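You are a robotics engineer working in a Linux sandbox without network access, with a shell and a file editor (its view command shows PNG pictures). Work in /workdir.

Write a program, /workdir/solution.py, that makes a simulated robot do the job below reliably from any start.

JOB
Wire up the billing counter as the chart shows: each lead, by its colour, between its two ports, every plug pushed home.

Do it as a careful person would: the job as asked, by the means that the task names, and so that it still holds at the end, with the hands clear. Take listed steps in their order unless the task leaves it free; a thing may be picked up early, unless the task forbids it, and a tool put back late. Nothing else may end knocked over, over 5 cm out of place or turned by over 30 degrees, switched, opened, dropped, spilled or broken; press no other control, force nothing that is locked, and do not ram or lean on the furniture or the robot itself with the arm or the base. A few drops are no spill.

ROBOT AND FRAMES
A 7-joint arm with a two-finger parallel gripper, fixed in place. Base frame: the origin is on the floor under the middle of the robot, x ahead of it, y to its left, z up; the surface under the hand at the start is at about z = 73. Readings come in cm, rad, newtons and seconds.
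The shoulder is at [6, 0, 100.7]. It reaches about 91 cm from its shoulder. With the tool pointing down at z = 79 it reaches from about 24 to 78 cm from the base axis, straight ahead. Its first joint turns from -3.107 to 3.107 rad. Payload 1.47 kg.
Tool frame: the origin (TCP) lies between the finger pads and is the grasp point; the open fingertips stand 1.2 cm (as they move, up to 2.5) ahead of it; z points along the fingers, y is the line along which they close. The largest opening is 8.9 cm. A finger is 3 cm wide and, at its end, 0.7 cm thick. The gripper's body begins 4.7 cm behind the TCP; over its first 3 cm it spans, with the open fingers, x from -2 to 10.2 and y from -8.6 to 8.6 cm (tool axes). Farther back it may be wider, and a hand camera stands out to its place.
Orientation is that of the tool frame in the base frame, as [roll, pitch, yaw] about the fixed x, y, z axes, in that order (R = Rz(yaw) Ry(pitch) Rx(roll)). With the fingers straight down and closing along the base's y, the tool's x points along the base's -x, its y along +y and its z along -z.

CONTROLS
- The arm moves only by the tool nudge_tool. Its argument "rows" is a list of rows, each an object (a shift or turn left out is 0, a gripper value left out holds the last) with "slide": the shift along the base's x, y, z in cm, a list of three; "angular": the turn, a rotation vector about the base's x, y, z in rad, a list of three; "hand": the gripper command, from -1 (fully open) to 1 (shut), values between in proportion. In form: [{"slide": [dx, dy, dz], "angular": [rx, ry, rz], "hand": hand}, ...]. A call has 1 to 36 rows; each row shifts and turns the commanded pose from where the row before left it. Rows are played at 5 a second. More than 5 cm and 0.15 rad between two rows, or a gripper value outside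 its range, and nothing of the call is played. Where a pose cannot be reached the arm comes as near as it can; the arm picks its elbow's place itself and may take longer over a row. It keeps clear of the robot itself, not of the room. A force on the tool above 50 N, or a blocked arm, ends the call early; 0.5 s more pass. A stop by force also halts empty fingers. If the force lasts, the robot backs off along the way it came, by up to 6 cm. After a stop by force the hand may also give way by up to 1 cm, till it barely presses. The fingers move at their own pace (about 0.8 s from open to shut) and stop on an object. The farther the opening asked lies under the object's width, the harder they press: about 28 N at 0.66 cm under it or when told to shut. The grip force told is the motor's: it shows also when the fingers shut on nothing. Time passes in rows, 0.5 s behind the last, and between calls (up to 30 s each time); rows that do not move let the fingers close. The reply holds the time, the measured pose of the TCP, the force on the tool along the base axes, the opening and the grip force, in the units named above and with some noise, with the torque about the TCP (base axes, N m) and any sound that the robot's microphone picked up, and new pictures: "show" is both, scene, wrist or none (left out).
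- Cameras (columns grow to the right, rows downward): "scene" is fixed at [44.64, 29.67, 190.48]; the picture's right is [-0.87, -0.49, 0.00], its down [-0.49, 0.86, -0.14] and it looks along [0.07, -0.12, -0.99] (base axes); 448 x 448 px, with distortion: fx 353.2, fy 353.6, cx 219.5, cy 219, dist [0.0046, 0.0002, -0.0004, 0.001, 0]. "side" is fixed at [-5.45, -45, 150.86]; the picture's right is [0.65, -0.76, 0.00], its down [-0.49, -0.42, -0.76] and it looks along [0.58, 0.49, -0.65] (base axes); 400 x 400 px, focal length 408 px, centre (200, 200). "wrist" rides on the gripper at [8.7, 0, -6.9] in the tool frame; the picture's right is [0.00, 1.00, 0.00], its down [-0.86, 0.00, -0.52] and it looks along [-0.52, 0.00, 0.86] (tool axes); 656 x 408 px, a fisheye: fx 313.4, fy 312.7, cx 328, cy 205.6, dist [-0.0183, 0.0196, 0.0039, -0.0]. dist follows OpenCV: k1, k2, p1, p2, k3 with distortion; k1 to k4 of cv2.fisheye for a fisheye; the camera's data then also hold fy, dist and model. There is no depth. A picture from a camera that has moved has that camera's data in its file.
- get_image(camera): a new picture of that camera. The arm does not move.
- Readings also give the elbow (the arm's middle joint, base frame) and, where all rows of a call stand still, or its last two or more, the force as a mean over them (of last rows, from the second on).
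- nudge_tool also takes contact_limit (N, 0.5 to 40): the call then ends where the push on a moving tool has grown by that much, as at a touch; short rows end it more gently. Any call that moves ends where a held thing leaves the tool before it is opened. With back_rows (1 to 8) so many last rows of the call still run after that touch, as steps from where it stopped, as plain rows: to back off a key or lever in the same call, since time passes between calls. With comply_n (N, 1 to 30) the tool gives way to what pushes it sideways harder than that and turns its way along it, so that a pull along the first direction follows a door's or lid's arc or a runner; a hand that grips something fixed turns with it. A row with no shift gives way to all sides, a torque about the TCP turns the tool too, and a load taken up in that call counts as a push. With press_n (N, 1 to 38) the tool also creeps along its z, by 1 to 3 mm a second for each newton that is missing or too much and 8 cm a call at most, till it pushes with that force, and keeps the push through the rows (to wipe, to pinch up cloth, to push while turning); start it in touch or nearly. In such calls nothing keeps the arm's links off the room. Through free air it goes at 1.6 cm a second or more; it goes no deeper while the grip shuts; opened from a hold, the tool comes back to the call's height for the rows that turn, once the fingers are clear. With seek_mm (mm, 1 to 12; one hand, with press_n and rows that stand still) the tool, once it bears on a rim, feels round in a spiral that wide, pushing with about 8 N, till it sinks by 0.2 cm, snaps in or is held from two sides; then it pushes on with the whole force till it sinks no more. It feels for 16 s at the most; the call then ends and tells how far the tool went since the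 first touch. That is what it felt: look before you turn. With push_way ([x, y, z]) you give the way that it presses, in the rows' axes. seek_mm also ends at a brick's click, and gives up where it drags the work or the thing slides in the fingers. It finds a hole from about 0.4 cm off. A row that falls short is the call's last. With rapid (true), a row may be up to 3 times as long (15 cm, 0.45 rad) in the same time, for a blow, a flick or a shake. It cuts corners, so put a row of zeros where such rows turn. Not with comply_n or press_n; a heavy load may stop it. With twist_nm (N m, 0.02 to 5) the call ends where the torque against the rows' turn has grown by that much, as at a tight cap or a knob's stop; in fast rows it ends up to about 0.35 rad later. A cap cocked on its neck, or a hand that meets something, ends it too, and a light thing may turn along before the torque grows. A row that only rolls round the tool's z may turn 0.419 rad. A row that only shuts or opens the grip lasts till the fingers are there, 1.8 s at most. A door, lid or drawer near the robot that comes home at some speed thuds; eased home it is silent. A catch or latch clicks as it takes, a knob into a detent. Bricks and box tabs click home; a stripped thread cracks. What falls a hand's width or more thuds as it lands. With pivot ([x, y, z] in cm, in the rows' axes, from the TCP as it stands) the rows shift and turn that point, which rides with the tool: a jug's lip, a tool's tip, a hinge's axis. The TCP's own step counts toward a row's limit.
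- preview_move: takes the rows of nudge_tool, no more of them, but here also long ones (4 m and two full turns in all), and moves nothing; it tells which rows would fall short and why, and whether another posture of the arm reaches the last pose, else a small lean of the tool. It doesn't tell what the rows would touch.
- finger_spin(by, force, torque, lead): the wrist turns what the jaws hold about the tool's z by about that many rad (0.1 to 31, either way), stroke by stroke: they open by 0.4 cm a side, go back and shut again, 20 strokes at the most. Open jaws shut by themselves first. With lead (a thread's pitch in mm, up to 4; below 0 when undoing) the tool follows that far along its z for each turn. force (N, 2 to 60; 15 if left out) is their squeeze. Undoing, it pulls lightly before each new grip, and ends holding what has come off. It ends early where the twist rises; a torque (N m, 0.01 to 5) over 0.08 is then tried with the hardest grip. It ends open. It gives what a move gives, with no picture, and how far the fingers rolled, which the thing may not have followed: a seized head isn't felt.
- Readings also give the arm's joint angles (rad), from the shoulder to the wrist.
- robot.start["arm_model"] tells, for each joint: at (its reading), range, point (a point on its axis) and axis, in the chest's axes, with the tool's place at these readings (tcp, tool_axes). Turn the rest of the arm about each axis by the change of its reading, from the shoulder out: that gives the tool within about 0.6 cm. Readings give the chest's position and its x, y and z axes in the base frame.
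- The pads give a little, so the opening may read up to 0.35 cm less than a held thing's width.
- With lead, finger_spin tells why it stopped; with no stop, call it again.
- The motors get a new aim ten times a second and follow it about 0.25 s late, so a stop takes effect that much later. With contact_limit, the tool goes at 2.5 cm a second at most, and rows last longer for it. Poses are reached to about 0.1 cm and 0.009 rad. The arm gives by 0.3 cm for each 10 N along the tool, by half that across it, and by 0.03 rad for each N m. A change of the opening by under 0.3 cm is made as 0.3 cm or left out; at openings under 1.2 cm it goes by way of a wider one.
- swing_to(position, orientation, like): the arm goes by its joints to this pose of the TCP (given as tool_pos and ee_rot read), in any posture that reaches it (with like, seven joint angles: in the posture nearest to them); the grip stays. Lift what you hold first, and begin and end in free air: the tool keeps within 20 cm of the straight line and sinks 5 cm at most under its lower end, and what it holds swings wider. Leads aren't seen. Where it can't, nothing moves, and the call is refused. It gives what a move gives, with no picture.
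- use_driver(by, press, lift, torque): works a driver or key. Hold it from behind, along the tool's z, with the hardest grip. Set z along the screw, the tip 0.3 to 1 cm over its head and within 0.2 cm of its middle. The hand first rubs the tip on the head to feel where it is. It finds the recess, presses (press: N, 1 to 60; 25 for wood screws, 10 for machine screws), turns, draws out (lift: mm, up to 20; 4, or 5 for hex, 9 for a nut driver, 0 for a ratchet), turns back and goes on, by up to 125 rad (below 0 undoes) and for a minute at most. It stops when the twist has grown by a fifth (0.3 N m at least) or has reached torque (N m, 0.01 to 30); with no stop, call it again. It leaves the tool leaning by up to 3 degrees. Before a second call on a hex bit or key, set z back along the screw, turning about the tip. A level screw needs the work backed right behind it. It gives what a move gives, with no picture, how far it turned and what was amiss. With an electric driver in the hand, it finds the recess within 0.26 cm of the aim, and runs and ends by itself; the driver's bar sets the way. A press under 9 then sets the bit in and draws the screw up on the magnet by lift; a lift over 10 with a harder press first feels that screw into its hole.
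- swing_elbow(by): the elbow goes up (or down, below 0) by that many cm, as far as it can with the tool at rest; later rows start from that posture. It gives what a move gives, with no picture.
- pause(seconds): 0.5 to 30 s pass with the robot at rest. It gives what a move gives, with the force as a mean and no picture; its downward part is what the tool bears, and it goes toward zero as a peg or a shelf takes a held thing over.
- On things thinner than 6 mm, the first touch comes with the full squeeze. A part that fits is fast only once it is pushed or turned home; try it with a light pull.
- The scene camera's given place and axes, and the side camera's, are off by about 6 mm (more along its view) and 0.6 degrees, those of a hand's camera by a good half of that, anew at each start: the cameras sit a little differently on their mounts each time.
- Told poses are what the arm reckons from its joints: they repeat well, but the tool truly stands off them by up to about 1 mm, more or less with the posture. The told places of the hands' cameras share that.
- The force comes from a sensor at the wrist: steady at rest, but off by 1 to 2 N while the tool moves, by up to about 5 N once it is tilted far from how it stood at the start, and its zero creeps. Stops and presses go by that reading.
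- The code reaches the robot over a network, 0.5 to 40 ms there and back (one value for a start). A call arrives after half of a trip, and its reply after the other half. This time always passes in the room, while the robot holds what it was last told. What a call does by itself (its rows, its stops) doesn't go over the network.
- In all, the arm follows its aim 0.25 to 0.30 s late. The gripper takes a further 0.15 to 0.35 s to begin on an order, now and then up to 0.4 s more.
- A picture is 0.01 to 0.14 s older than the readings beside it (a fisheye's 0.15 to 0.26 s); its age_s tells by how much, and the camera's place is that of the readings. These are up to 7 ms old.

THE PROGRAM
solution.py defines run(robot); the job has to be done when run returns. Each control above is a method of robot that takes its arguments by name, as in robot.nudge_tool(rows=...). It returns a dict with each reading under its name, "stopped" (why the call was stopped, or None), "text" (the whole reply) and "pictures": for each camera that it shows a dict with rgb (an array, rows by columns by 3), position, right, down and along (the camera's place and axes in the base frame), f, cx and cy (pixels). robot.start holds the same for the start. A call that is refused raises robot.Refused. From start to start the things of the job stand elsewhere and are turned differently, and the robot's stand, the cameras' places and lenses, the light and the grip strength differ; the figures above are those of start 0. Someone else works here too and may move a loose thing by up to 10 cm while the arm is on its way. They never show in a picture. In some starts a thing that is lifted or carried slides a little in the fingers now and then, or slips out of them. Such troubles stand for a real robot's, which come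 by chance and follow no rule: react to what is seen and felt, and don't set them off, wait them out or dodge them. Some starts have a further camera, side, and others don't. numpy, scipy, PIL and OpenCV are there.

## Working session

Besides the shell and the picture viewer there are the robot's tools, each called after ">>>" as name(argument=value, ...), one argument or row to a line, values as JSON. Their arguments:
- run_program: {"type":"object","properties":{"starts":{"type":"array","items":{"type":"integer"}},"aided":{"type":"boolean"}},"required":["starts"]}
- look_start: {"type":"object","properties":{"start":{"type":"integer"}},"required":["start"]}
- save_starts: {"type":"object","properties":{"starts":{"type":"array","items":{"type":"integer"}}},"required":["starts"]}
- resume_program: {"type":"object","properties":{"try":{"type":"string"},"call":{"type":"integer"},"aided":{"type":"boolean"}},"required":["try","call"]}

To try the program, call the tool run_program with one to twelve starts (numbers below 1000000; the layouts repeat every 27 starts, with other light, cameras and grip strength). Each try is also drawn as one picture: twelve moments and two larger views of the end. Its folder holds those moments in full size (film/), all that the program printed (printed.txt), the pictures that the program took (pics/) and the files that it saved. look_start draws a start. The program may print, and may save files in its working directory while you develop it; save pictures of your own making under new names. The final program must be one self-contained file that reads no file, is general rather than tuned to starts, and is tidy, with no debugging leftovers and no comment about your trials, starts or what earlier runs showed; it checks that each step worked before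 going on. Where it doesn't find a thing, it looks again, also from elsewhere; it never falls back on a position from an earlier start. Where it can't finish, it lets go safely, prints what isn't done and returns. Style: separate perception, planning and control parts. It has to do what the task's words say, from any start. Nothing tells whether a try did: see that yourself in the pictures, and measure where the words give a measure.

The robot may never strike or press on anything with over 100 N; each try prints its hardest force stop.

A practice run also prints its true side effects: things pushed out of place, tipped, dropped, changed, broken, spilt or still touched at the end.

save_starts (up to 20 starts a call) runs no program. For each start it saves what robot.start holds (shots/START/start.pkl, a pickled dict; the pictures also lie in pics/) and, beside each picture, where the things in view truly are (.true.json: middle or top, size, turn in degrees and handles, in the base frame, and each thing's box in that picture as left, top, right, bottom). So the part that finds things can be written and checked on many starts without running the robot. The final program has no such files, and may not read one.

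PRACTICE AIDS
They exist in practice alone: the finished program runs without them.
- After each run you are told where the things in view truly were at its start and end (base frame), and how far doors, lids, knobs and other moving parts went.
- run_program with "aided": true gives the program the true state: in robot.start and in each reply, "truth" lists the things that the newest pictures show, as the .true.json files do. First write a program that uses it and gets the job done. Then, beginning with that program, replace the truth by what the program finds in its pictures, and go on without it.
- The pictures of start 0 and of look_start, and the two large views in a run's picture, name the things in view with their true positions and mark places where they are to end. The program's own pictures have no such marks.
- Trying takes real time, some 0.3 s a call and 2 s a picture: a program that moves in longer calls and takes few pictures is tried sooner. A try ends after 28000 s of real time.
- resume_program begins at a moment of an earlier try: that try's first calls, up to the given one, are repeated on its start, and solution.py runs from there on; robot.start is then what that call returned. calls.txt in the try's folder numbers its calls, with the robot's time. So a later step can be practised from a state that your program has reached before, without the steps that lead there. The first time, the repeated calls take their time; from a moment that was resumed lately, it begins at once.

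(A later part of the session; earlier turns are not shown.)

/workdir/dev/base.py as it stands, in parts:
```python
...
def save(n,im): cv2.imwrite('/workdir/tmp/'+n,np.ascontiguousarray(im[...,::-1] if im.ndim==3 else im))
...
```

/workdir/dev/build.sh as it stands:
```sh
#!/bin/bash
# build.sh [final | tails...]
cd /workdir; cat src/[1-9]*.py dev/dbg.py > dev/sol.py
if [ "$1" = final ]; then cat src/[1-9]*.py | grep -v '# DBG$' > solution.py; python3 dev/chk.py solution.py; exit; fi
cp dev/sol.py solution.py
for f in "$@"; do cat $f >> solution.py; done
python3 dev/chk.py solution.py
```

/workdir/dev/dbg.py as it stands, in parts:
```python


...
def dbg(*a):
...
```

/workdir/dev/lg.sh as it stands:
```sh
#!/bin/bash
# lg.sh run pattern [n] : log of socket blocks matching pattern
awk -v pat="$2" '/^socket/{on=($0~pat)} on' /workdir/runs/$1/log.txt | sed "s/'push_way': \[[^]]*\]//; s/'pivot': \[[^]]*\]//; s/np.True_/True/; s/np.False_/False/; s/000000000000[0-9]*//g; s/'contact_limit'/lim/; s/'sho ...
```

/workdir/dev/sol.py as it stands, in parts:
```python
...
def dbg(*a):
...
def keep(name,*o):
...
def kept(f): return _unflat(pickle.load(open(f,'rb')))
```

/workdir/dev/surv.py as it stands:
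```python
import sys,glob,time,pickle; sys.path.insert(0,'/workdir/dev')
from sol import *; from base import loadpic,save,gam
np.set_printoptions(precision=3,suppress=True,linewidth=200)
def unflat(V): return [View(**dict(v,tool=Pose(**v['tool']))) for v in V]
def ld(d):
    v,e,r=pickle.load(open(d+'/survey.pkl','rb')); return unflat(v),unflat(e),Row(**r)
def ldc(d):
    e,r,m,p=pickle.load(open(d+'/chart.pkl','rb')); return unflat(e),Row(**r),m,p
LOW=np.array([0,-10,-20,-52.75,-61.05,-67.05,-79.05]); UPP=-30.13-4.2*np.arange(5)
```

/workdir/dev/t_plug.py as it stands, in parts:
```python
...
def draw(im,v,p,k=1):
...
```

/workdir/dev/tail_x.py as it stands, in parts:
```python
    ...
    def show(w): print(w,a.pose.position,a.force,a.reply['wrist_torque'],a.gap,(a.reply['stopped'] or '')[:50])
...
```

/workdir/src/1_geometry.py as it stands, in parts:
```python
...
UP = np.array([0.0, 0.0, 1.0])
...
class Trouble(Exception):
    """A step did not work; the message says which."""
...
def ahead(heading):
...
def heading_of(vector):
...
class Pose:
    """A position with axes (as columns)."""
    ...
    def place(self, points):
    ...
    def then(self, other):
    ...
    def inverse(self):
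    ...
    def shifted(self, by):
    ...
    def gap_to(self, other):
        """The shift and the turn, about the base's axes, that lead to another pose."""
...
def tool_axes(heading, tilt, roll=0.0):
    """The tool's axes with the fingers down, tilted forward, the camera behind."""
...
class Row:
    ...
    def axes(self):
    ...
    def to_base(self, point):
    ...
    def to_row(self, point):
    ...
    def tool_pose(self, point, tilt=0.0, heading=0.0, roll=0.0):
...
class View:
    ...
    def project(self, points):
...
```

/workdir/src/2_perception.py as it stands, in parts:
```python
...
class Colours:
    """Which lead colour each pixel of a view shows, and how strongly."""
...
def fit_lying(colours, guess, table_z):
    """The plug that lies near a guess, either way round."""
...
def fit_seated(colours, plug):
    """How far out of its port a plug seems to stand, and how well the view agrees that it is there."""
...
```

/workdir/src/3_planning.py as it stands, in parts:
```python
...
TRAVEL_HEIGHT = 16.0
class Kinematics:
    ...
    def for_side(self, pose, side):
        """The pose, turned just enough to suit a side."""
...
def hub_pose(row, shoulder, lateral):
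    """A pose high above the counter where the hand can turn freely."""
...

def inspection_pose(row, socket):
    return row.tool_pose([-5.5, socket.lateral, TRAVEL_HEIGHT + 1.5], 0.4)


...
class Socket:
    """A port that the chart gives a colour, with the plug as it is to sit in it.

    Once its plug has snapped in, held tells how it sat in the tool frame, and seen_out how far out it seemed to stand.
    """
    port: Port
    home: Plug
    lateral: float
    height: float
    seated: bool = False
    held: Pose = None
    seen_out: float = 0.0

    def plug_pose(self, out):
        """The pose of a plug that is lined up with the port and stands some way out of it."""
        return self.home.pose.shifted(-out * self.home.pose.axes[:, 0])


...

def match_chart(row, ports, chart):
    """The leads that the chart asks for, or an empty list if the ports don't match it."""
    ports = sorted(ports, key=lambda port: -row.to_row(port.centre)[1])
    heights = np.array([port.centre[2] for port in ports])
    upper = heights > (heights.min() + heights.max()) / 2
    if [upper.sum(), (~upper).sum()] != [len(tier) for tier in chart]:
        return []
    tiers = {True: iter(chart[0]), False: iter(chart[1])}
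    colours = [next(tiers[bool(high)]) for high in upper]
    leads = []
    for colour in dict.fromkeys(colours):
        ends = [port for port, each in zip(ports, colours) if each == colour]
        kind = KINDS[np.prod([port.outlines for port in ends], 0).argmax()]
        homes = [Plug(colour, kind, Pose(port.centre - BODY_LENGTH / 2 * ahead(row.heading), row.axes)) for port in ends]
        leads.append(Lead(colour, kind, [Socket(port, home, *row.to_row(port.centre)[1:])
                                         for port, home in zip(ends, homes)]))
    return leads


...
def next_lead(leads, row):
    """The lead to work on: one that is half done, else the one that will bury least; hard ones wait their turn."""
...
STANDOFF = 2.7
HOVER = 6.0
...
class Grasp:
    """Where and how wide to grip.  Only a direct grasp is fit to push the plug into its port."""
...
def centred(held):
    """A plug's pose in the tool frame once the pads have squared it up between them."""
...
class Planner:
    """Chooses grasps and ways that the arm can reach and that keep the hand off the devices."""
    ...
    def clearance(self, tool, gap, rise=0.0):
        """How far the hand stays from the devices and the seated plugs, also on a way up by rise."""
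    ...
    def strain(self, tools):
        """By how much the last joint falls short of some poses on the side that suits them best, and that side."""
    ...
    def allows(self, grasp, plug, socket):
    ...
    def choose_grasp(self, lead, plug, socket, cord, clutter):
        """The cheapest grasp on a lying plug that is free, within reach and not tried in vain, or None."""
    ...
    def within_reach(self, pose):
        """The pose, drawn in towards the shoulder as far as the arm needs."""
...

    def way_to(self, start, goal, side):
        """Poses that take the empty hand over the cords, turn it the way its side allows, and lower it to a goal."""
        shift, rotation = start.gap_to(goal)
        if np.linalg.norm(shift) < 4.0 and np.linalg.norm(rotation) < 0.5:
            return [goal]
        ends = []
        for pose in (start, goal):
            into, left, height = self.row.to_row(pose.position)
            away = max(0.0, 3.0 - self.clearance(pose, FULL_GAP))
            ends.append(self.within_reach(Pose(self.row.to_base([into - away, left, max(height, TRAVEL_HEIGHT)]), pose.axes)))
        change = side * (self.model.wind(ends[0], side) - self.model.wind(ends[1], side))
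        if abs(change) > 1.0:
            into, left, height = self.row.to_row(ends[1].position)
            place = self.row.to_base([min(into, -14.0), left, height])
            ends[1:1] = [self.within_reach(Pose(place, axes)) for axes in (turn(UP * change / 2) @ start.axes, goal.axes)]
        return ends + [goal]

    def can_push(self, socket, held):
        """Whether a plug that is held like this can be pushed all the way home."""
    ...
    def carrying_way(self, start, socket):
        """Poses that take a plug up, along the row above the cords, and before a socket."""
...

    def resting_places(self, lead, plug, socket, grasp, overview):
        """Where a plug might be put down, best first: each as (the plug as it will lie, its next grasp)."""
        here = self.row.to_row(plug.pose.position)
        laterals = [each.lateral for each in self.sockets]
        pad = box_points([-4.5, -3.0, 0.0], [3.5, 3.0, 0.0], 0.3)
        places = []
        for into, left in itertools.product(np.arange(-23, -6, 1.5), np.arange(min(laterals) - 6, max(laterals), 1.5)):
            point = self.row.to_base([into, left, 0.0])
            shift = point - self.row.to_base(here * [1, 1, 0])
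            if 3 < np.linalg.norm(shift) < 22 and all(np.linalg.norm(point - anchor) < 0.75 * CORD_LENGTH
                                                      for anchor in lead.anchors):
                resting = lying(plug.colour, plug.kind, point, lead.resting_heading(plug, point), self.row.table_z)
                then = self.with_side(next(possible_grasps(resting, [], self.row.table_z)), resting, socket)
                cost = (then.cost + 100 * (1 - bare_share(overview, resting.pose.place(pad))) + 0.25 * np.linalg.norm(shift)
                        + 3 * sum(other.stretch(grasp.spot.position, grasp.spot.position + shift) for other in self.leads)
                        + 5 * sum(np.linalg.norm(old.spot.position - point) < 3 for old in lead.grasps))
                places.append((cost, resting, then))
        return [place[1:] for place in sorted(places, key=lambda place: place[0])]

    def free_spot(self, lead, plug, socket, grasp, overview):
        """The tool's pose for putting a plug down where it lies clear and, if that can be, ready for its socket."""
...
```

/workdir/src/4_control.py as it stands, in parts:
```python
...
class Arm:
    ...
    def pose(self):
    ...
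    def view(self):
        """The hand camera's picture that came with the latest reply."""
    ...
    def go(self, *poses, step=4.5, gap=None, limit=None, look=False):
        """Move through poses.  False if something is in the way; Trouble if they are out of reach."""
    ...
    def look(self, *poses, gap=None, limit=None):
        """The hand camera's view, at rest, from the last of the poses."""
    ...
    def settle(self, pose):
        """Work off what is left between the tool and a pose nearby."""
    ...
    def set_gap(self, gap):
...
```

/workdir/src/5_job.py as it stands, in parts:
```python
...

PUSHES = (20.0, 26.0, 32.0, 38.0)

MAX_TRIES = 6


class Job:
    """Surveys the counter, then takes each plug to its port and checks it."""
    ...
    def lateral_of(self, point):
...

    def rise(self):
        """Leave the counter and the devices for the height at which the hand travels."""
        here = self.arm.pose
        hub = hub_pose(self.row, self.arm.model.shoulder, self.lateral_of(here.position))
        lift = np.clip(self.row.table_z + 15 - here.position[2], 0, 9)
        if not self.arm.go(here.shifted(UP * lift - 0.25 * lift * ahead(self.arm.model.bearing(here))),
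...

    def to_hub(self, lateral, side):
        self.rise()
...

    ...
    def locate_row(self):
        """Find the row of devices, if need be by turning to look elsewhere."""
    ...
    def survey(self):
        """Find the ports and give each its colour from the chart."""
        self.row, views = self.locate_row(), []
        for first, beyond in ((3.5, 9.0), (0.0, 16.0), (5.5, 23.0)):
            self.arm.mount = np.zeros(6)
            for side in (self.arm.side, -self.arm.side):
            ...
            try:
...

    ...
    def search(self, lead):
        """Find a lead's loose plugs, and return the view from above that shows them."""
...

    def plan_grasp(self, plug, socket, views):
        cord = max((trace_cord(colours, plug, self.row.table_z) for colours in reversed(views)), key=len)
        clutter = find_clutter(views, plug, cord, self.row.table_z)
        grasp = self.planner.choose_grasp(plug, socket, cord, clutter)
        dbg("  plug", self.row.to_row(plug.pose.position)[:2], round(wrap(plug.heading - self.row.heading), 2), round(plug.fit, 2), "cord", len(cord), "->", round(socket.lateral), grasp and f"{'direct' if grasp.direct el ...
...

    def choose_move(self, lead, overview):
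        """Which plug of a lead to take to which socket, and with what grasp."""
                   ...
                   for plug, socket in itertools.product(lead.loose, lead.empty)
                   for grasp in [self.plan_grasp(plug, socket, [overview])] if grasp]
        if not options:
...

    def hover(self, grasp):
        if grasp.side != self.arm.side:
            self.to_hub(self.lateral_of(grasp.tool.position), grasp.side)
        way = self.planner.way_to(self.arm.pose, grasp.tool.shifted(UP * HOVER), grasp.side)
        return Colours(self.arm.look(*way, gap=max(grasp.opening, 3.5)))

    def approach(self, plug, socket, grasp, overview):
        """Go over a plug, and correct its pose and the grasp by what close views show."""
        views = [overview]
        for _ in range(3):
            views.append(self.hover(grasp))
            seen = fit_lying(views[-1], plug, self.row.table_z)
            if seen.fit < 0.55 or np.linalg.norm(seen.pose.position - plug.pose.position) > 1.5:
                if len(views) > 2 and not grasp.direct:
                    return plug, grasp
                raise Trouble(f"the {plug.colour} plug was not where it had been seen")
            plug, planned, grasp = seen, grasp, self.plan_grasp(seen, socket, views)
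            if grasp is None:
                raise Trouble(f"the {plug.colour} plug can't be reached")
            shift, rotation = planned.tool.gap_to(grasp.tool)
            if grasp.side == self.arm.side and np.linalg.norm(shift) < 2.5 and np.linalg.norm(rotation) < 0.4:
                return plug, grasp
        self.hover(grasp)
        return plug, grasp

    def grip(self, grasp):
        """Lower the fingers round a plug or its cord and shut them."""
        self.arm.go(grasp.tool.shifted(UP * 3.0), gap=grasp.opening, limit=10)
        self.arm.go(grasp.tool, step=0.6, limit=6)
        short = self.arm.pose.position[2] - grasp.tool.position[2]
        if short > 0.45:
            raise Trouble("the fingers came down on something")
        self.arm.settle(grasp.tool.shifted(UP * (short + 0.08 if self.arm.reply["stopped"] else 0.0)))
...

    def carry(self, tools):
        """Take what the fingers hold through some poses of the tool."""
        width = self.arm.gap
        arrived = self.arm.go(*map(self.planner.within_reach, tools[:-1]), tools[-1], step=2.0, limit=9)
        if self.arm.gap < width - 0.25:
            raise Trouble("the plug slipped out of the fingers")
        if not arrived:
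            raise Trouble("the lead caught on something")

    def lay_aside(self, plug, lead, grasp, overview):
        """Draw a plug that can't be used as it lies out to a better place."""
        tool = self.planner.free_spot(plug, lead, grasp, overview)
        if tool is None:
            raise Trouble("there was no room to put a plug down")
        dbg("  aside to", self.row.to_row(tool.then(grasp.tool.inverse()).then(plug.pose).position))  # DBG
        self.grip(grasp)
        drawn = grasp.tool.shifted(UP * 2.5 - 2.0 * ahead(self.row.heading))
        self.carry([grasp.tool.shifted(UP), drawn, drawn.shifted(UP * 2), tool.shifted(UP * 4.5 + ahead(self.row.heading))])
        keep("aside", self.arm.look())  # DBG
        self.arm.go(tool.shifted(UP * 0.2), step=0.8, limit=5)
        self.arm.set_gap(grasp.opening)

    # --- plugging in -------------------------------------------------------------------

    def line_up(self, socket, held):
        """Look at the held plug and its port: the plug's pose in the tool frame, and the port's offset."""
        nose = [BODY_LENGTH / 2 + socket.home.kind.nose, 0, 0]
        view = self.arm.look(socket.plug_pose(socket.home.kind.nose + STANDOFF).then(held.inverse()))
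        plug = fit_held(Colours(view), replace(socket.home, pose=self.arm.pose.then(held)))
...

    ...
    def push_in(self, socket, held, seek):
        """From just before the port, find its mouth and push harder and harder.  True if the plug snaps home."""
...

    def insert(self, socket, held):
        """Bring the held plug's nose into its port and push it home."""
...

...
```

```bash
cd /workdir; cat > dev/ed.py <<'E'
G,V,P,C,J=('/workdir/src/'+n for n in ('1_geometry.py','2_perception.py','3_planning.py','4_control.py','5_job.py'))
def sub(path, old, new):
    s=open(path).read(); assert s.count(old)==1,(path,old[:50],s.count(old)); open(path,'w').write(s.replace(old,new))
def between(path, a, b, new):
    s=open(path).read(); i=s.index(a); j=s.index(b,i) if b else len(s); open(path,'w').write(s[:i]+new+s[j:])
E
cd dev; python3 - <<'E'
from ed import *
sub(J,'''PUSHES = (20.0, 26.0, 32.0, 38.0)

MAX_TRIES = 6
''','''PUSHES = (20.0, 26.0, 32.0, 38.0)
CORD_PULL = 5.0
MAX_TRIES = 9
MAX_ROUNDS = 4
''')
between(J,'    def rise(self)','    def to_hub(','''    def give_way(self):
        """Follow a cord that pulls at the hand until it is slack."""
        for _ in range(4):
            pull = self.arm.pull * [1, 1, 0]
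            goal = self.arm.pose.shifted(2.0 * ahead(heading_of(pull)))
            if np.linalg.norm(pull) < 1.2 or self.planner.clearance(goal, self.arm.gap) < 1.5:
                return
            self.arm.go(goal, step=1.0, limit=CORD_PULL)

    def lift_clear(self):
        """Lift the empty hand out of the cords, giving way to any that hold it."""
        for _ in range(8):
            lift = self.row.table_z + TRAVEL_HEIGHT - self.arm.pose.position[2]
            if lift < 1.0 or self.arm.go(self.planner.within_reach(self.arm.pose.shifted(UP * lift)), limit=CORD_PULL):
                return
            dbg("NOTE hooked", self.arm.pull.round())  # DBG
            self.give_way()
        raise Trouble("a cord holds the hand")

    def rise(self):
        """Leave the counter and the devices for the nearest hub."""
        self.lift_clear()
        here = self.arm.pose
        hub = hub_pose(self.row, self.arm.model.shoulder, self.lateral_of(here.position))
        upright = Pose(hub.position, tool_axes(heading_of(here.axes[:, 1]) - math.pi / 2, 0.0))
        if np.linalg.norm(hub.position - here.position) > 0.5:
            self.arm.go(self.arm.model.for_side(upright, self.arm.side))

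''')
sub(J,'''        self.row, views = self.locate_row(), []
''','''        self.row, views = self.locate_row(), []
        self.planner = Planner(self.arm.model, self.row, [])
''')
sub(J,'''    def plan_grasp(self, plug, socket, views):''','''    def plan_grasp(self, lead, plug, socket, views):''')
sub(J,'''choose_grasp(plug, socket, cord, clutter)''','''choose_grasp(lead, plug, socket, cord, clutter)''')
sub(J,'''self.plan_grasp(plug, socket, [overview])''','''self.plan_grasp(lead, plug, socket, [overview])''')
between(J,'    def hover(self','    def grip(','''    def hover(self, grasp):
        """Go over the place of a grasp, and look."""
        goal = grasp.tool.shifted(UP * HOVER)
        if grasp.side != self.arm.side:
            self.to_hub(self.lateral_of(goal.position), grasp.side)
        shift, rotation = self.arm.pose.gap_to(goal)
        if np.linalg.norm(shift) > 4.0 or np.linalg.norm(rotation) > 0.5:
            self.lift_clear()
            self.arm.go(*self.planner.way_over(self.arm.pose, goal, grasp.side), gap=max(grasp.opening, 3.5))
        return Colours(self.arm.look(goal, limit=CORD_PULL))

    def approach(self, lead, plug, socket, grasp, overview):
        """Go over a plug, and correct its pose and the grasp by what close views show."""
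        views = [overview]
        for _ in range(3):
            views.append(self.hover(grasp))
            seen = fit_lying(views[-1], plug, self.row.table_z)
            if seen.fit < 0.55 or np.linalg.norm(seen.pose.position - plug.pose.position) > 1.5:
                if len(views) > 2 and not grasp.direct:
                    return plug, grasp
                lead.grasps.append(grasp)
                raise Trouble(f"the {plug.colour} plug was not where it had been seen")
            plug, planned, grasp = seen, grasp, self.plan_grasp(lead, seen, socket, views)
            if grasp is None:
                raise Trouble(f"the {plug.colour} plug can't be reached")
            shift, rotation = planned.tool.gap_to(grasp.tool)
            if grasp.side == self.arm.side and np.linalg.norm(shift) < 2.5 and np.linalg.norm(rotation) < 0.4:
                return plug, grasp
        self.hover(grasp)
        return plug, grasp

''')
between(J,'    def carry(self','    # --- plugging in','''    def carry(self, tools):
        """Take what the fingers hold through some poses of the tool, without tearing at a cord."""
        width = self.arm.gap
        for tool in [*map(self.planner.within_reach, tools[:-1]), tools[-1]]:
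            for _ in range(3):
                arrived = self.arm.go(tool, step=2.0, limit=CORD_PULL + 1)
                if self.arm.gap < width - 0.25:
                    raise Trouble("the plug slipped out of the fingers")
                if arrived or np.linalg.norm(self.arm.pull) > 3.0:
                    break
            if not arrived:
                dbg("NOTE pull", self.arm.pull.round())  # DBG
                raise Trouble("the lead caught on something")

    def lay_aside(self, lead, plug, socket, grasp, overview):
        """Draw a plug that can't be used as it lies out to a better place."""
        tool = self.planner.free_spot(lead, plug, socket, grasp, overview)
        dbg("  aside to", self.row.to_row(tool.then(grasp.tool.inverse()).then(plug.pose).position), round(heading_of(tool.axes[:, 1]) - heading_of(grasp.tool.axes[:, 1]), 2))  # DBG
        self.grip(grasp)
        self.carry(self.planner.shifting_way(grasp, tool))
        keep("aside", self.arm.look())  # DBG
        self.arm.go(tool.shifted(UP * 0.2), step=0.8, limit=5)
        self.arm.set_gap(grasp.opening)

''')
sub(J,'''        view = self.arm.look(socket.plug_pose(socket.home.kind.nose + STANDOFF).then(held.inverse()))''',
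'''        view = self.arm.look(socket.plug_pose(socket.home.kind.nose + STANDOFF).then(held.inverse()), limit=10)''')
between(J,'    def insert(self',None,'''    def draw_out(self, socket):
        self.arm.go(self.arm.pose.shifted(-(socket.home.kind.nose + 0.8) * ahead(self.row.heading)), step=0.4)

    def insert(self, socket, held):
        """Bring the held plug's nose into its port and push it home.  Returns how it is held by then."""
        for seek in (4, 6, 8):
            held, offset = self.line_up(socket, held)
            if not self.planner.can_push(socket, held):
                break
            entry = socket.plug_pose(socket.home.kind.nose + 0.3).shifted(offset).then(held.inverse())
            if self.arm.go(entry, step=0.5, limit=8):
                self.arm.settle(entry)
            if self.push_in(socket, held, seek):
                return held
            self.draw_out(socket)
        raise Trouble(f"a {socket.home.colour} plug did not go into its port")

    def inspect(self, socket):
        """Look at a port from above: how far out its plug seems to stand, or None if it isn't there."""
        self.lift_clear()
        tool = self.arm.model.for_side(self.planner.within_reach(inspection_pose(self.row, socket)), self.arm.side)
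        out, fit = fit_seated(Colours(self.arm.look(tool)), socket.home)
        dbg("  seated", round(out, 2), round(fit, 2), socket.home.colour, round(socket.seen_out, 2), "k", keep("seated", self.arm.view(), socket.home))  # DBG
        return out if fit > 0.5 and out < 1.2 else None

    def plug_in(self, socket, held):
        """Push the held plug home, let go of it, and see that it stays."""
        socket.held = self.insert(socket, held)
        self.arm.set_gap(socket.home.kind.width + 1.0)
        self.arm.go(self.arm.pose.shifted(-2.5 * self.arm.pose.axes[:, 2]), step=1.0, limit=CORD_PULL)
        socket.seated = True
        out = self.inspect(socket)
        if out is None:
            socket.seated = False
            raise Trouble(f"a {socket.home.colour} plug did not stay in its port")
        socket.seen_out = out

    def connect(self, lead):
        """One try: take a loose plug and either plug it in or lay it ready for the next try."""
        overview = self.search(lead)
        plug, socket, grasp = self.choose_move(lead, overview)
        plug, grasp = self.approach(lead, plug, socket, grasp, overview)
        lead.grasps.append(grasp)
        if not grasp.direct:
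            self.lay_aside(lead, plug, socket, grasp, overview)
            return
        self.grip(grasp)
        held = centred(self.arm.pose.inverse().then(plug.pose))
        self.carry([pose.then(held.inverse()) for pose in self.planner.carrying_way(plug.pose, socket)])
        self.plug_in(socket, held)
        lead.note_home(plug)

    def plug_in_again(self, socket, out):
        """Take hold of a plug that has come part of the way out of its port, and plug it in anew."""
        tool = socket.plug_pose(out).then(socket.held.inverse())
        width = socket.home.kind.width
        grasp = Grasp(tool, tool, width + 1.0, width, False, 0.0, self.planner.strain([tool])[1])
        self.hover(grasp)
        socket.seated = False
        self.grip(grasp)
        self.draw_out(socket)
        self.plug_in(socket, socket.held)

    def check(self, socket):
        """See whether a plug is still home, and mend it if it stands out."""
        side = 1 if socket.lateral > self.lateral_of(self.arm.model.shoulder) else -1
        if side != self.arm.side or abs(socket.lateral - self.lateral_of(self.arm.pose.position)) > 25:
            self.to_hub(socket.lateral, side)
        out = self.inspect(socket)
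        if out is None:
            socket.seated = False
        elif out > max(socket.seen_out, 0.0) + 0.3:
            dbg("NOTE again")  # DBG
            self.plug_in_again(socket, out - socket.seen_out)
        else:
            socket.checked = True

    # --- the whole job -------------------------------------------------------------------

    def let_go(self):
        """Put down whatever the fingers hold, and open them."""
        try:
            if self.arm.holding:
                self.give_way()
                into, left, height = self.row.to_row(self.arm.pose.position)
                if height > 4.5:
                    self.arm.go(Pose(self.row.to_base([min(into, -9.5), left, height]), self.arm.pose.axes), limit=CORD_PULL)
                    self.arm.go(self.arm.pose.shifted(-UP * (height - 3.1)), step=1.0, limit=CORD_PULL)
        except Trouble as trouble:
            print(f"While putting a plug down, {trouble}.")
        if self.arm.reply["grasp_force"] > 5:
            self.arm.set_gap(self.arm.gap + 1.2)

    def attempt(self, step, *arguments):
        """Do a step; if it goes wrong, say so and let go."""
        try:
            step(*arguments)
        except Trouble as trouble:
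            dbg("TROUBLE", trouble)  # DBG
            print(f"Setback: {trouble}.")
            self.let_go()

    def wire(self):
        """Plug in all leads, and go over the plugs until one round finds them all home."""
        sockets = sorted(self.planner.sockets, key=lambda socket: -socket.lateral)
        for lateral in np.linspace(sockets[0].lateral, sockets[-1].lateral, 5)[1:-1][::self.arm.side]:
            self.attempt(self.overview, lateral)
        for _ in range(MAX_ROUNDS):
            while (lead := next_lead(self.leads, self.row)) and lead.tries < MAX_TRIES:
                lead.tries += 1
                dbg("socket", lead.colour, len(lead.empty), "try", lead.tries, self.arm.reply["time_s"])  # DBG
                self.attempt(self.connect, lead)
            dbg("socket check")  # DBG
            for socket in sockets[::self.arm.side]:
                socket.checked = False
                if socket.seated:
                    self.attempt(self.check, socket)
            if all(socket.checked or lead.tries >= MAX_TRIES for lead in self.leads for socket in lead.sockets):
                return


def run(robot):
    job = Job(robot)
    try:
        job.survey()
    except Trouble as trouble:
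        print(f"No lead is plugged in: {trouble}.")
        return
    job.wire()
    job.attempt(job.rise)
    missing = [f"{len(lead.empty)} {lead.colour}" for lead in job.leads if lead.empty]
    print("Plugs that are not home: " + ", ".join(missing) if missing else "All plugs are home.")
''')
sub(P,'''    held: Pose = None
''','''    checked: bool = False
    held: Pose = None
''')
sub(P,'''

def match_chart(''','''
    def note_home(self, plug):
        """Note that the plug that lay there has gone into its socket."""
        self.loose = sorted(self.loose, key=lambda each: -np.linalg.norm(each.pose.position - plug.pose.position))[:-1]
        self.tries, self.grasps = 0, []


def match_chart(''')
between(P,'    def way_to(','        ends = []','''    def way_over(self, start, goal, side):
        """Poses that take the empty hand over the cords to above a goal, turning it the way its side allows."""
''')
sub(P,'''        return ends + [goal]''','''        return ends''')
sub(P,'''    def resting_places(''','''    def shifting_way(self, grasp, tool):
        """Poses of the tool that draw a plug off the devices and take it to above another place.

        A long way leads over the cords, unless the plug would dangle from its cord.
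        """
        far = np.linalg.norm(tool.position - grasp.tool.position) > 7.0 and grasp.width > 1.0
        height = UP * (10.0 if far else 3.5)
        drawn = grasp.tool.shifted(UP * 2.0 - 1.5 * ahead(self.row.heading))
        return [drawn, drawn.shifted(height - UP * 2.0), tool.shifted(height), tool.shifted(UP * 3.0)]

    def resting_places(''')
E
cd ..; bash dev/build.sh; sed -n '/def survey(self)/,/finding and taking/p' src/5_job.py | head -5
```

```text
    def survey(self):
        """Find the ports and give each its colour from the chart."""
        self.row, views = self.locate_row(), []
        self.planner = Planner(self.arm.model, self.row, [])
        for first, beyond in ((3.5, 9.0), (0.0, 16.0), (5.5, 23.0)):
```

```bash
cd /workdir/dev; python3 - <<'E'
from ed import *
between(J,'    def insert(self','    def connect(','''    def insert(self, socket):
        """Bring the held plug's nose into its port and push it home."""
        for seek in (4, 6, 8):
            socket.held, offset = self.line_up(socket, socket.held)
            if not self.planner.can_push(socket, socket.held):
                break
            entry = socket.plug_pose(socket.home.kind.nose + 0.3).shifted(offset).then(socket.held.inverse())
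            if self.arm.go(entry, step=0.5, limit=8):
                self.arm.settle(entry)
            if self.push_in(socket, socket.held, seek):
                return
            self.draw_out(socket)
        raise Trouble(f"a {socket.home.colour} plug did not go into its port")

    def inspect(self, socket):
        """Look at a port from above: how far out its plug seems to stand, or None if none is in it."""
        self.lift_clear()
        for offset in (0.0, 4.0, -4.0):
            tool = self.planner.within_reach(inspection_pose(self.row, socket.lateral + offset))
            out, fit = fit_seated(Colours(self.arm.look(self.arm.model.for_side(tool, self.arm.side))), socket.home)
            dbg("  seated", round(out, 2), round(fit, 2), socket.home.colour, round(socket.seen_out, 2), "k", keep("seated", self.arm.view(), socket.home))  # DBG
            if fit > 0.55 and out < socket.home.kind.nose + 0.2:
                return out
        return None

    def revisit(self, socket):
        side = 1 if socket.lateral > self.lateral_of(self.arm.model.shoulder) else -1
        if side != self.arm.side or abs(socket.lateral - self.lateral_of(self.arm.pose.position)) > 25:
            self.to_hub(socket.lateral, side)
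        return self.inspect(socket)

    def plug_in(self, socket):
        """Push the held plug home, let go of it, and see that it stays."""
        self.insert(socket)
        self.arm.set_gap(socket.home.kind.width + 1.0)
        self.arm.go(self.arm.pose.shifted(-2.5 * self.arm.pose.axes[:, 2]), step=1.0, limit=CORD_PULL)
        out = self.inspect(socket)
        if out is None:
            raise Trouble(f"a {socket.home.colour} plug did not stay in its port")
        socket.seated, socket.seen_out = True, out

''')
sub(J,'''        overview = self.search(lead)
''','''        for socket in lead.empty:
            if socket.held and (out := self.revisit(socket)) is not None:
                self.plug_in_again(socket, out)
                return
            socket.held = None
        overview = self.search(lead)
''')
sub(J,'''        held = centred(self.arm.pose.inverse().then(plug.pose))
        self.carry([pose.then(held.inverse()) for pose in self.planner.carrying_way(plug.pose, socket)])
        self.plug_in(socket, held)
''','''        held = centred(self.arm.pose.inverse().then(plug.pose))
        self.carry([pose.then(held.inverse()) for pose in self.planner.carrying_way(plug.pose, socket)])
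        socket.held = held
        self.plug_in(socket)
''')
between(J,'    def plug_in_again(','        if out is None:\n            socket.seated = False','''    def plug_in_again(self, socket, out):
        """Take hold of a plug that is only part of the way in its port, and plug it in anew."""
        dbg("NOTE again")  # DBG
        tool, width = socket.plug_pose(out).then(socket.held.inverse()), socket.home.kind.width
        grasp = Grasp(tool, tool, width + 1.0, width, False, 0.0, self.planner.strain([tool])[1])
        self.hover(grasp)
        self.grip(grasp)
        socket.seated = False
        self.draw_out(socket)
        self.plug_in(socket)

    def check(self, socket):
        """See whether a plug is still home, and mend it if it stands out."""
        out = self.revisit(socket)
''')
sub(J,'''            dbg("NOTE again")  # DBG
            self.plug_in_again(socket, out - socket.seen_out)''','''            self.plug_in_again(socket, out - socket.seen_out)''')
sub(P,'''def inspection_pose(row, socket):
    return row.tool_pose([-5.5, socket.lateral, TRAVEL''','''def inspection_pose(row, lateral):
    return row.tool_pose([-5.5, lateral, TRAVEL''')
sub(P,'''    Once its plug has snapped in, held tells how it sat in the tool frame, and seen_out how far out it seemed to stand.''','''    held is the pose in the tool frame of the plug that was last brought to it, and seen_out how far
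    out that plug seemed to stand just after it had snapped in.''')
E
cd ..; bash dev/build.sh
cat > dev/sm.py <<'E'
import sys,glob,re
# one line per start: sequence of tries
for d in sorted(glob.glob(f'/workdir/runs/{sys.argv[1]}_start*'),key=lambda d:int(d.split('start')[1])):
    try: L=open(d+'/log.txt').read().split('\n')
    except: print(d,'no log'); continue
    out=[]; chk=False; dev=[]
    for l in L:
        if l.startswith('survey'): out.append('S'+l.split(']')[1].split('[')[0].strip().replace(' ','/'))
        if l.startswith('socket'): out.append(' '+l.split()[1][:2]); chk='check' in l
        if l.startswith('  aside'): out.append('~')
        if l.startswith('  held'): out.append('.' if abs(float(l.split('drop')[1].split()[0]))<.25 else '%')
        if l.startswith('  out') and 'seek' in l: out.append('s')
        if l.startswith('  out') and 'SNAP' in l: out.append(str(round(sum(float(x)**2 for x in l.split('[')[2].split(']')[0].split())**.5)))
        if l.startswith('  seated'):
            w=l.split(); ok=float(w[2])>.55
            out.append(('' if chk else '+') if ok else '-')
            if chk and ok: dev.append((float(w[1])-float(w[4]),float(w[2])))
        if 'heard' in l:
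            for h in re.findall(r"heard: ([^']*)",l):
                if h!='snap': out.append('<'+h+'>')
        if l.startswith('NOTE'): out.append('{'+l[5:]+'}')
        if l.startswith('TROUBLE'): out.append('!('+' '.join(l.split()[-3:])+')')
    print(d.split('start')[1],''.join(out), f'[{min(dev)[0]:.2f} {max(dev)[0]:.2f} f{min(f for _,f in dev):.2f}]' if dev else '')
E
```

```text
(no output)
```

>>> run_program(
  starts=[0,1,4],
)

```text
start 0: the program ran to its end; ended at 1008 s after 406 calls; force stops 0; side effects: none; picture: runs/020_start0/film.png
truly, at the start (base frame, cm): yellow lead middle [34.6, 40.2, 73.4]; yellow plug middle [46.5, 48.9, 73.7], turned -66.0 degrees; yellow plug middle [48.0, 42.4, 73.8], turned -64.0 degrees; blue lead middle [42.4, 34.3, 73.3]; blue plug middle [56.4, 34.1, 73.6], turned -100.0 degrees; blue plug middle [54.6, 27.2, 73.6], turned -106.0 degrees; purple lead middle [36.5, 10.2, 73.4]; purple plug middle [49.9, 14.8, 73.6], turned -86.0 degrees; purple plug middle [50.2, 7.5, 73.6], turned -85.0 degrees; green lead middle [42.5, 4.1, 73.3]; green plug middle [56.6, 1.9, 73.7], turned -114.0 degrees; green plug middle [53.7, -4.7, 73.7], turned -114.0 degrees; red lead middle [35.6, -16.5, 73.3]; red plug middle [46.8, -8.0, 73.7], turned -68.0 degrees; red plug middle [49.6, -14.7, 73.7], turned -68.0 degrees; orange lead middle [34.1, -26.5, 73.3]
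truly, at the end (base frame, cm): yellow lead middle [48.9, 26.4, 75.9]; yellow plug middle [60.1, 39.5, 77.0], turned -88.0 degrees; yellow plug middle [60.1, 15.3, 83.4], turned -90.0 degrees; blue lead middle [49.6, 33.4, 76.9]; blue plug middle [59.9, 49.4, 77.0], turned -87.0 degrees; blue plug middle [59.9, 19.4, 83.4], turned -90.0 degrees; purple lead middle [48.5, 22.5, 77.2]; purple plug middle [59.9, 29.6, 77.0], turned -93.0 degrees; purple plug middle [59.9, 11.0, 83.3], turned -90.0 degrees; green lead middle [46.6, -7.1, 74.6]; green plug middle [60.1, -3.2, 77.0], turned -90.0 degrees; green plug middle [60.1, -11.5, 77.0], turned -90.0 degrees; red lead middle [50.1, -12.8, 76.6]; red plug middle [60.0, 2.6, 83.3], turned -90.0 degrees; red plug middle [60.0, -29.4, 77.0], turned -91.0 degrees; orange lead middle [48.2, -4.8, 76.9]
Setback: a blue plug did not go into its port.
Setback: the fingers came down on something.
All plugs are home.

start 1: the program ran to its end; ended at 997 s after 407 calls; force stops 0; side effects: none; picture: runs/020_start1/film.png
truly, at the start (base frame, cm): yellow lead middle [43.4, 57.9, 73.3]; yellow plug middle [57.7, 58.4, 73.7], turned -103.0 degrees; yellow plug middle [56.1, 51.4, 73.7], turned -102.0 degrees; blue lead middle [38.5, 47.8, 73.3]; blue plug middle [51.5, 42.4, 73.6], turned -127.0 degrees; blue plug middle [47.1, 36.6, 73.6], turned -127.0 degrees; purple lead middle [38.6, 31.7, 73.3]; purple plug middle [52.0, 27.4, 73.6], turned -123.0 degrees; purple plug middle [48.1, 21.3, 73.6], turned -123.0 degrees; green lead middle [38.4, 14.4, 73.3]; green plug middle [52.6, 13.1, 73.7], turned -110.0 degrees; green plug middle [50.2, 6.3, 73.7], turned -110.0 degrees; red lead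 middle [38.6, -3.8, 73.3]; red plug middle [52.5, -5.8, 73.7], turned -113.0 degrees; red plug middle [49.7, -12.4, 73.7], turned -113.0 degrees; orange lead middle [43.0, -17.8, 73.3]
truly, at the end (base frame, cm): yellow lead middle [48.3, 31.8, 76.7]; yellow plug middle [60.1, 44.5, 77.0], turned -89.0 degrees; yellow plug middle [60.1, 20.3, 83.4], turned -90.0 degrees; blue lead middle [49.4, 38.7, 76.7]; blue plug middle [59.9, 54.5, 77.0], turned -89.0 degrees; blue plug middle [59.9, 24.5, 83.3], turned -90.0 degrees; purple lead middle [47.6, 24.4, 76.7]; purple plug middle [59.9, 34.5, 76.9], turned -89.0 degrees; purple plug middle [59.9, 16.0, 83.4], turned -90.0 degrees; green lead middle [46.6, -2.7, 74.8]; green plug middle [60.1, 1.8, 77.0], turned -89.0 degrees; green plug middle [60.1, -6.5, 77.0], turned -89.0 degrees; red lead middle [50.1, -7.8, 76.5]; red plug middle [59.9, 7.6, 83.3], turned -90.0 degrees; red plug middle [60.0, -24.5, 77.0], turned -91.0 degrees; orange lead middle [48.1, 0.1, 77.0]
All plugs are home.

start 4: the program ran to its end; ended at 764 s after 329 calls; force stops 0; side effects: none; picture: runs/020_start4/film.png
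truly, at the start (base frame, cm): yellow lead middle [29.9, 46.3, 73.3]; yellow plug middle [43.2, 51.4, 73.7], turned -84.0 degrees; yellow plug middle [44.0, 44.2, 73.7], turned -84.0 degrees; blue lead middle [35.0, 27.1, 73.3]; blue plug middle [47.9, 32.6, 73.6], turned -82.0 degrees; blue plug middle [49.0, 25.5, 73.6], turned -82.0 degrees; purple lead middle [31.3, 15.0, 73.3]; purple plug middle [44.7, 20.9, 73.6], turned -79.0 degrees; purple plug middle [44.7, 14.3, 73.6], turned -78.0 degrees; green lead middle [35.1, 6.0, 73.4]; green plug middle [49.3, 7.3, 73.7], turned -99.0 degrees; green plug middle [48.1, 0.4, 73.7], turned -105.0 degrees; red lead middle [35.4, -8.1, 73.3]; red plug middle [48.4, -13.6, 73.7], turned -128.0 degrees; red plug middle [44.0, -19.3, 73.7], turned -128.0 degrees; orange lead middle [37.5, -26.3, 73.3]
truly, at the end (base frame, cm): yellow lead middle [43.2, 27.0, 76.8]; yellow plug middle [55.1, 39.5, 77.0], turned -89.0 degrees; yellow plug middle [55.1, 15.2, 83.4], turned -90.0 degrees; blue lead middle [44.5, 33.3, 76.6]; blue plug middle [54.9, 49.5, 76.9], turned -89.0 degrees; blue plug middle [54.9, 19.4, 83.3], turned -90.0 degrees; purple lead middle [42.5, 20.0, 76.9]; purple plug middle [54.9, 29.5, 77.0], turned -90.0 degrees; purple plug middle [54.9, 11.0, 83.4], turned -90.0 degrees; green lead middle [41.7, -6.7, 74.6]; green plug middle [55.1, -3.2, 77.0], turned -90.0 degrees; green plug middle [55.1, -11.5, 77.0], turned -90.0 degrees; red lead middle [45.3, -12.7, 76.3]; red plug middle [55.0, 2.6, 83.4], turned -90.0 degrees; red plug middle [55.0, -29.5, 77.0], turned -91.0 degrees; orange lead middle [46.4, -4.8, 78.2]
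Setback: the plug slipped out of the fingers.
All plugs are home.
```

```bash
cd /workdir; python3 dev/sm.py 020; cp -r src dev/src_020; python3 - <<'E'
import cv2,numpy as np
ims=[cv2.imread(f'/workdir/runs/020_start{s}/film.png')[600:,640:] for s in (0,1,4)]
cv2.imwrite('/workdir/tmp/s.png',np.hstack(ims))
E
cd dev; k=$(grep "seated.*orange" ../runs/020_start0/log.txt | tail -2 | awk '{print $NF}' | paste -sd,); k4=$(grep "seated.*orange" ../runs/020_start4/log.txt | tail -2 | awk '{print $NF}' | paste -sd,); python3 kv.py 2 1.0 020_start0:$k 020_start4:$k4
```

```text
0 S14/12 pu.s24+ pu.19+ ye.21+ ye.19+ bl.s24+ bl%.%!(into its port) bl---!(down on something) bl~ gr.25+ gr.24+ re.19+ re.28+ or~ or.20+ or.21+ bl.27+ ch [-0.13 0.08 f0.80]
1 S13/12 pu.21+ pu.26+ bl.22+ bl.13+ ye~ ye~ ye.23+ ye~ ye.19+ gr%27+ gr.20+ or.27+ or...29+ re~ re.18+ re.24+ ch [-0.03 0.07 f0.78]
4 S14/12 gr.18+ gr.26+ pu.19+ pu.18+ ye.20+ ye.18+ bl!(of the fingers) bl.20+ bl.21+ re.20+ re.18+ or.18+ or.20+ ch [-0.05 0.07 f0.86]
```

View /workdir/tmp/s.png

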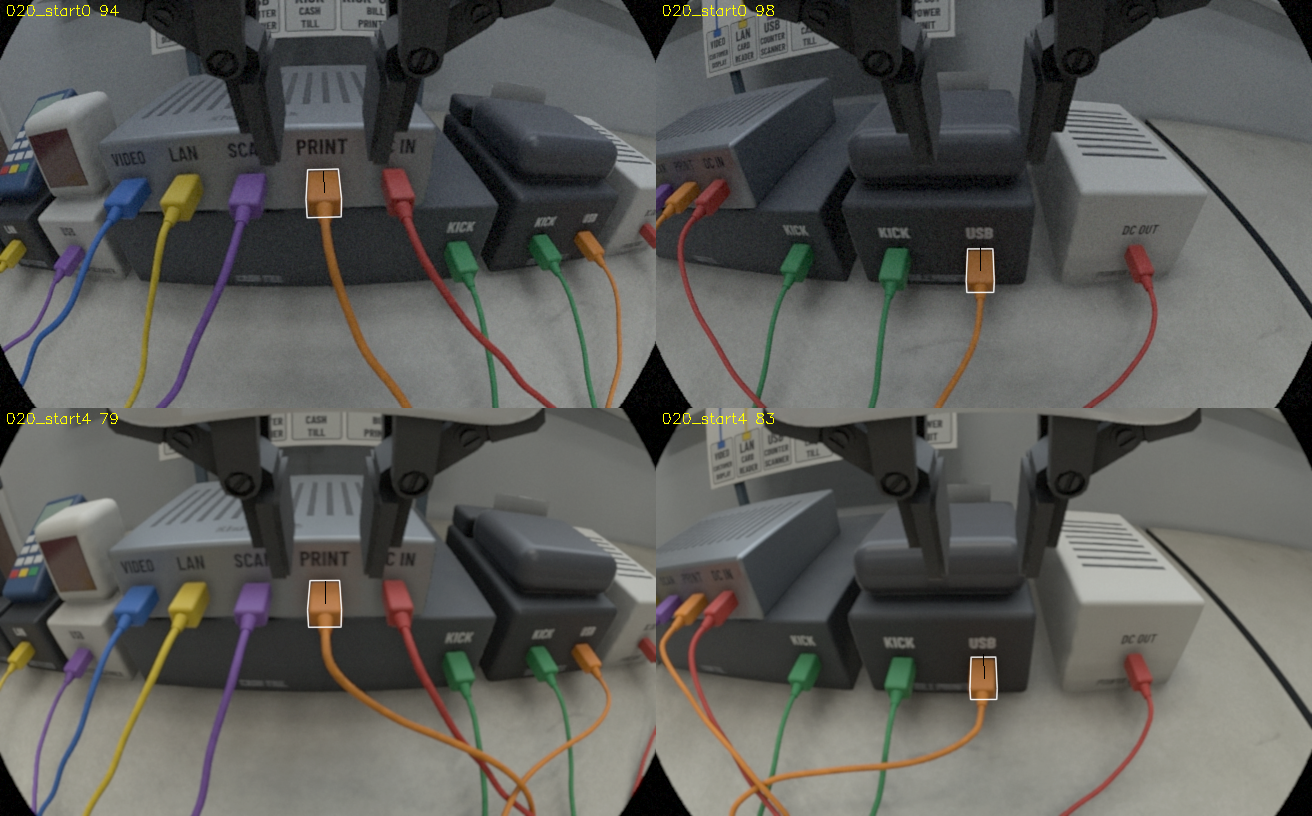

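```bash
cd /workdir; dev/lg.sh 020_start0 "blue 1 try (1|2)" 175 | grep -v "^   play [0-9]* {}" | sed 's/q\[[^]]*\]//' | cut -c1-150 | tail -42; dev/lg.sh 020_start4 "blue 2 try 1" 230 | tail -6
```

```text
  out [ 1.15  0.01 -0.15] [-11.3  -0.6   2.4]  
   play 8 {'press_n': 14, , 'seek_mm': 4} t411.6 p[57.7  19.3  86.05]  F[-9.8  0.6  2.8] g2.21  
  out [ 0.93  0.02 -0.33] [-9.8  0.6  2.8]  
  out [ 0.93  0.02 -0.33] [-9.8  0.6  2.8]  
   play 8 {'press_n': 1.0, , 'comply_n': 2, } t413.8 p[57.64 19.45 85.96]  F[-2.7  2.5 -0.7] g2.21  
   play 4 {lim: 10, show} t416.9 p[55.05 19.44 85.67]  F[-0.3  0.4 -0.4] g2.21  
  held [ 0.01 -0.11] drop -0.21 pitch -0.04 fit 0.75 port [0.   0.01] 0.8 k 34
   play 5 {lim: 8} t418.6 p[57.35 19.45 85.76]  F[-1.1  0.3 -0.4] g2.21  
   play 8 {'press_n': 10.0, , 'comply_n': 2, } t422.7 p[57.36 19.48 85.73]  F[-11.6   0.7   1.8] g2.21  
  out [ 1.26 -0.04 -0.01] [-11.6   0.7   1.8]  
   play 8 {'press_n': 14, , 'seek_mm': 6} t439.5 p[57.73 19.64 86.48]  F[-12.6   0.2   0.1] g2.21  
  out [ 0.9  -0.05 -0.77] [-12.6   0.2   0.1]  
  out [ 0.9  -0.05 -0.77] [-12.6   0.2   0.1]  
   play 8 {'press_n': 1.0, , 'comply_n': 2, } t441.6 p[57.53 19.43 86.27]  F[-0.9 -1.1 -4.5] g2.21  
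   play 4 {lim: 10, show} t444.8 p[55.09 19.38 85.69]  F[-0.5  0.4 -0.3] g2.21  
  held [ 0.02 -0.31] drop -0.71 pitch -0.17 fit 0.78 port [ 0.02 -0.03] 0.87 k 35
   play 4 {lim: 8} t446.4 p[56.96 19.49 85.72]  F[-1.   0.7 -0.5] g2.21  
   play 8 {'press_n': 10.0, , 'comply_n': 2, } t448.5 p[57.3  19.45 85.83]  F[-11.1  -0.3   2.1] g2.21  
  out [ 0.92 -0.04 -0.04] [-11.1  -0.3   2.1]  
   play 8 {'press_n': 14, , 'seek_mm': 8} t465.3 p[57.48 19.29 85.81]  F[-11.6   0.6   4.2] g2.21  
  out [ 0.72 -0.02 -0.03] [-11.6   0.6   4.2]  
  out [ 0.72 -0.02 -0.03] [-11.6   0.6   4.2]  
   play 8 {'press_n': 1.0, , 'comply_n': 2, } t467.5 p[57.46 19.45 85.79]  F[-2.2  3.5 -0.8] g2.21  
TROUBLE a blue plug did not go into its port
   play 1 {lim: 5.0} t471.2 p[51.89 19.28 85.78]  F[-0.8  0.9 -0.8] g2.21  
   play 10 {lim: 5.0} t475.8 p[51.96 19.2  76.71]  F[0.1 0.6 2.3] g2.21 @ 10: TOUCH
socket blue 1 try 2 477.0
   play 3 {lim: 5.0} t482.4 p[51.84 19.27 88.92]  F[-0.7  1.  -0.8] g3.4  
   play 5 {show} t484.0 p[55.87 19.35 90.5 ]  F[-0.6  0.6 -0.5] g3.4  
  seated -0.76 0.0 blue 0.0 k 36
   play 4 {show} t485.6 p[55.9  23.39 90.5 ]  F[-0.5  0.7 -0.4] g3.4  
  seated -1.26 0.0 blue 0.0 k 37
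   play 5 {show} t487.4 p[55.81 15.4  90.52]  F[-0.8  0.7 -0.4] g3.4  
  seated -1.35 0.0 blue 0.0 k 38
   swing t490.8 p[40.01 29.88 96.98]  F[-0.1 -0.1 -0.1] g3.4  
   play 4 {show} t493.8 p[39.93 29.98 96.99]  F[-0.2 -0.1 -0.3] g8.88  
  plug [-5.74 18.54] 0.23 0.83 cord 26 -> 19 direct cost 2.5 at -0.3 w2.2 o3.8 side 1 tilt 0.52 k 39
   play 5 {lim: 5.0, show} t501.6 p[54.08 18.32 82.2 ]  F[-1.2  0.7  0.4] g3.76  
  plug [-5.65 18.82] 0.04 0.87 cord 26 -> 19 direct cost 2.3 at -0.6 w2.2 o3.1 side 1 tilt 0.25 k 40
   play 3 {lim: 10} t503.9 p[54.51 18.88 78.88]  F[-0.5  0.3 -0.2] g3.07  
   play 5 {lim: 6} t505.9 p[54.59 18.82 76.52]  F[-0.4  0.3  1.2] g3.07 @ 5: TOUCH
TROUBLE the fingers came down on something
   play 2 {} t403.8 p[46.85 32.4  75.95] q[ 0.72  0.43 -0.04  2.22 -0.39  0.3  -2.25] F[ 0.9 -1.1 -0.3] g3.77  
   play 1 {} t405.1 p[46.86 32.41 75.96] q[ 0.72  0.43 -0.04  2.22 -0.39  0.3  -2.24] F[ 0.6 -1.   0.4] g2.21  
   play 1 {lim: 6.0} t406.5 p[46.78 32.48 77.99] q[ 0.72  0.37 -0.04  2.23 -0.32  0.34 -2.31] F[ 1.3 -1.8 -0.7] g2.21  
   play 2 {lim: 6.0} t408.0 p[46.9  32.34 80.48] q[ 0.72  0.31 -0.03  2.23 -0.32  0.41 -2.32] F[ 0.9 -1.1  0. ] g0.0 @ 2: the held thing left the tool; the commanded pose is  ['stopped in row 2: the held thing left the tool; the c
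TROUBLE the plug slipped out of the fingers
   play 1 {} t409.3 p[46.89 32.34 80.48] q[ 0.72  0.31 -0.03  2.23 -0.32  0.41 -2.32] F[ 1.  -1.2 -0.1] g1.2  
```

```bash
cd /workdir; grep -B9 -A1 " k 33$" runs/020_start0/log.txt | sed 's/q\[[^]]*\]//' | cut -c1-170; cd dev; python3 - <<'E'
from surv import *
from t_plug import draw
ims=[]
for k in (31,33,34,35):
    f=glob.glob(f'/workdir/runs/020_start0/k{k:03d}_*.pkl')[0]; o=kept(f); v=o[0]; sc=2.5
    im=cv2.resize(gam(v.rgb),(int(656*sc),int(408*sc)),interpolation=cv2.INTER_CUBIC)
    draw(im,v,o[1],sc)
    c=(v.project(o[1].pose.position)*sc).astype(int)
    ims.append(im[c[1]-200:c[1]+200,c[0]-180:c[0]+180][::-1,::-1])
save('s.png',np.hstack(ims))
E
```

```text
   play 6 {'contact_limit': 6} t371.7 p[53.18 27.38 76.3 ]  F[1.1 0.8 3.4] g3.07  
   play 2 {} t372.7 p[53.18 27.32 76.17]  F[1.3 1.  3.7] g3.07  
   play 2 {} t373.6 p[53.15 27.34 76.13]  F[1.7 1.1 3.7] g3.07  
   play 1 {} t375.0 p[53.14 27.43 76.13]  F[2.  1.6 4.2] g2.24  
   play 2 {'contact_limit': 6.0} t376.4 p[52.94 27.24 77.88]  F[-0.8  0.7 -0.4] g2.24  
   play 5 {'contact_limit': 6.0} t380.8 p[51.82 27.38 87.43]  F[-0.7  0.9 -0.6] g2.24  
   play 5 {'contact_limit': 6.0} t384.7 p[51.83 19.33 87.44]  F[-0.8  0.9 -0.4] g2.24  
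   play 2 {'contact_limit': 6.0} t386.5 p[54.74 19.34 85.89]  F[-0.8  0.9 -0.7] g2.24  
   play 4 {'contact_limit': 10, 'show': 'wrist'} t387.9 p[54.7  19.34 85.86]  F[-0.6  0.8 -0.5] g2.24  
  held [-0.08  0.39] drop 0.72 pitch 0.14 fit 0.72 port [ 0.01 -0.05] 0.34 k 33
   play 6 {'contact_limit': 8} t389.8 p[57.31 19.53 85.83]  F[-4.6  1.   1.6] g2.24  
```

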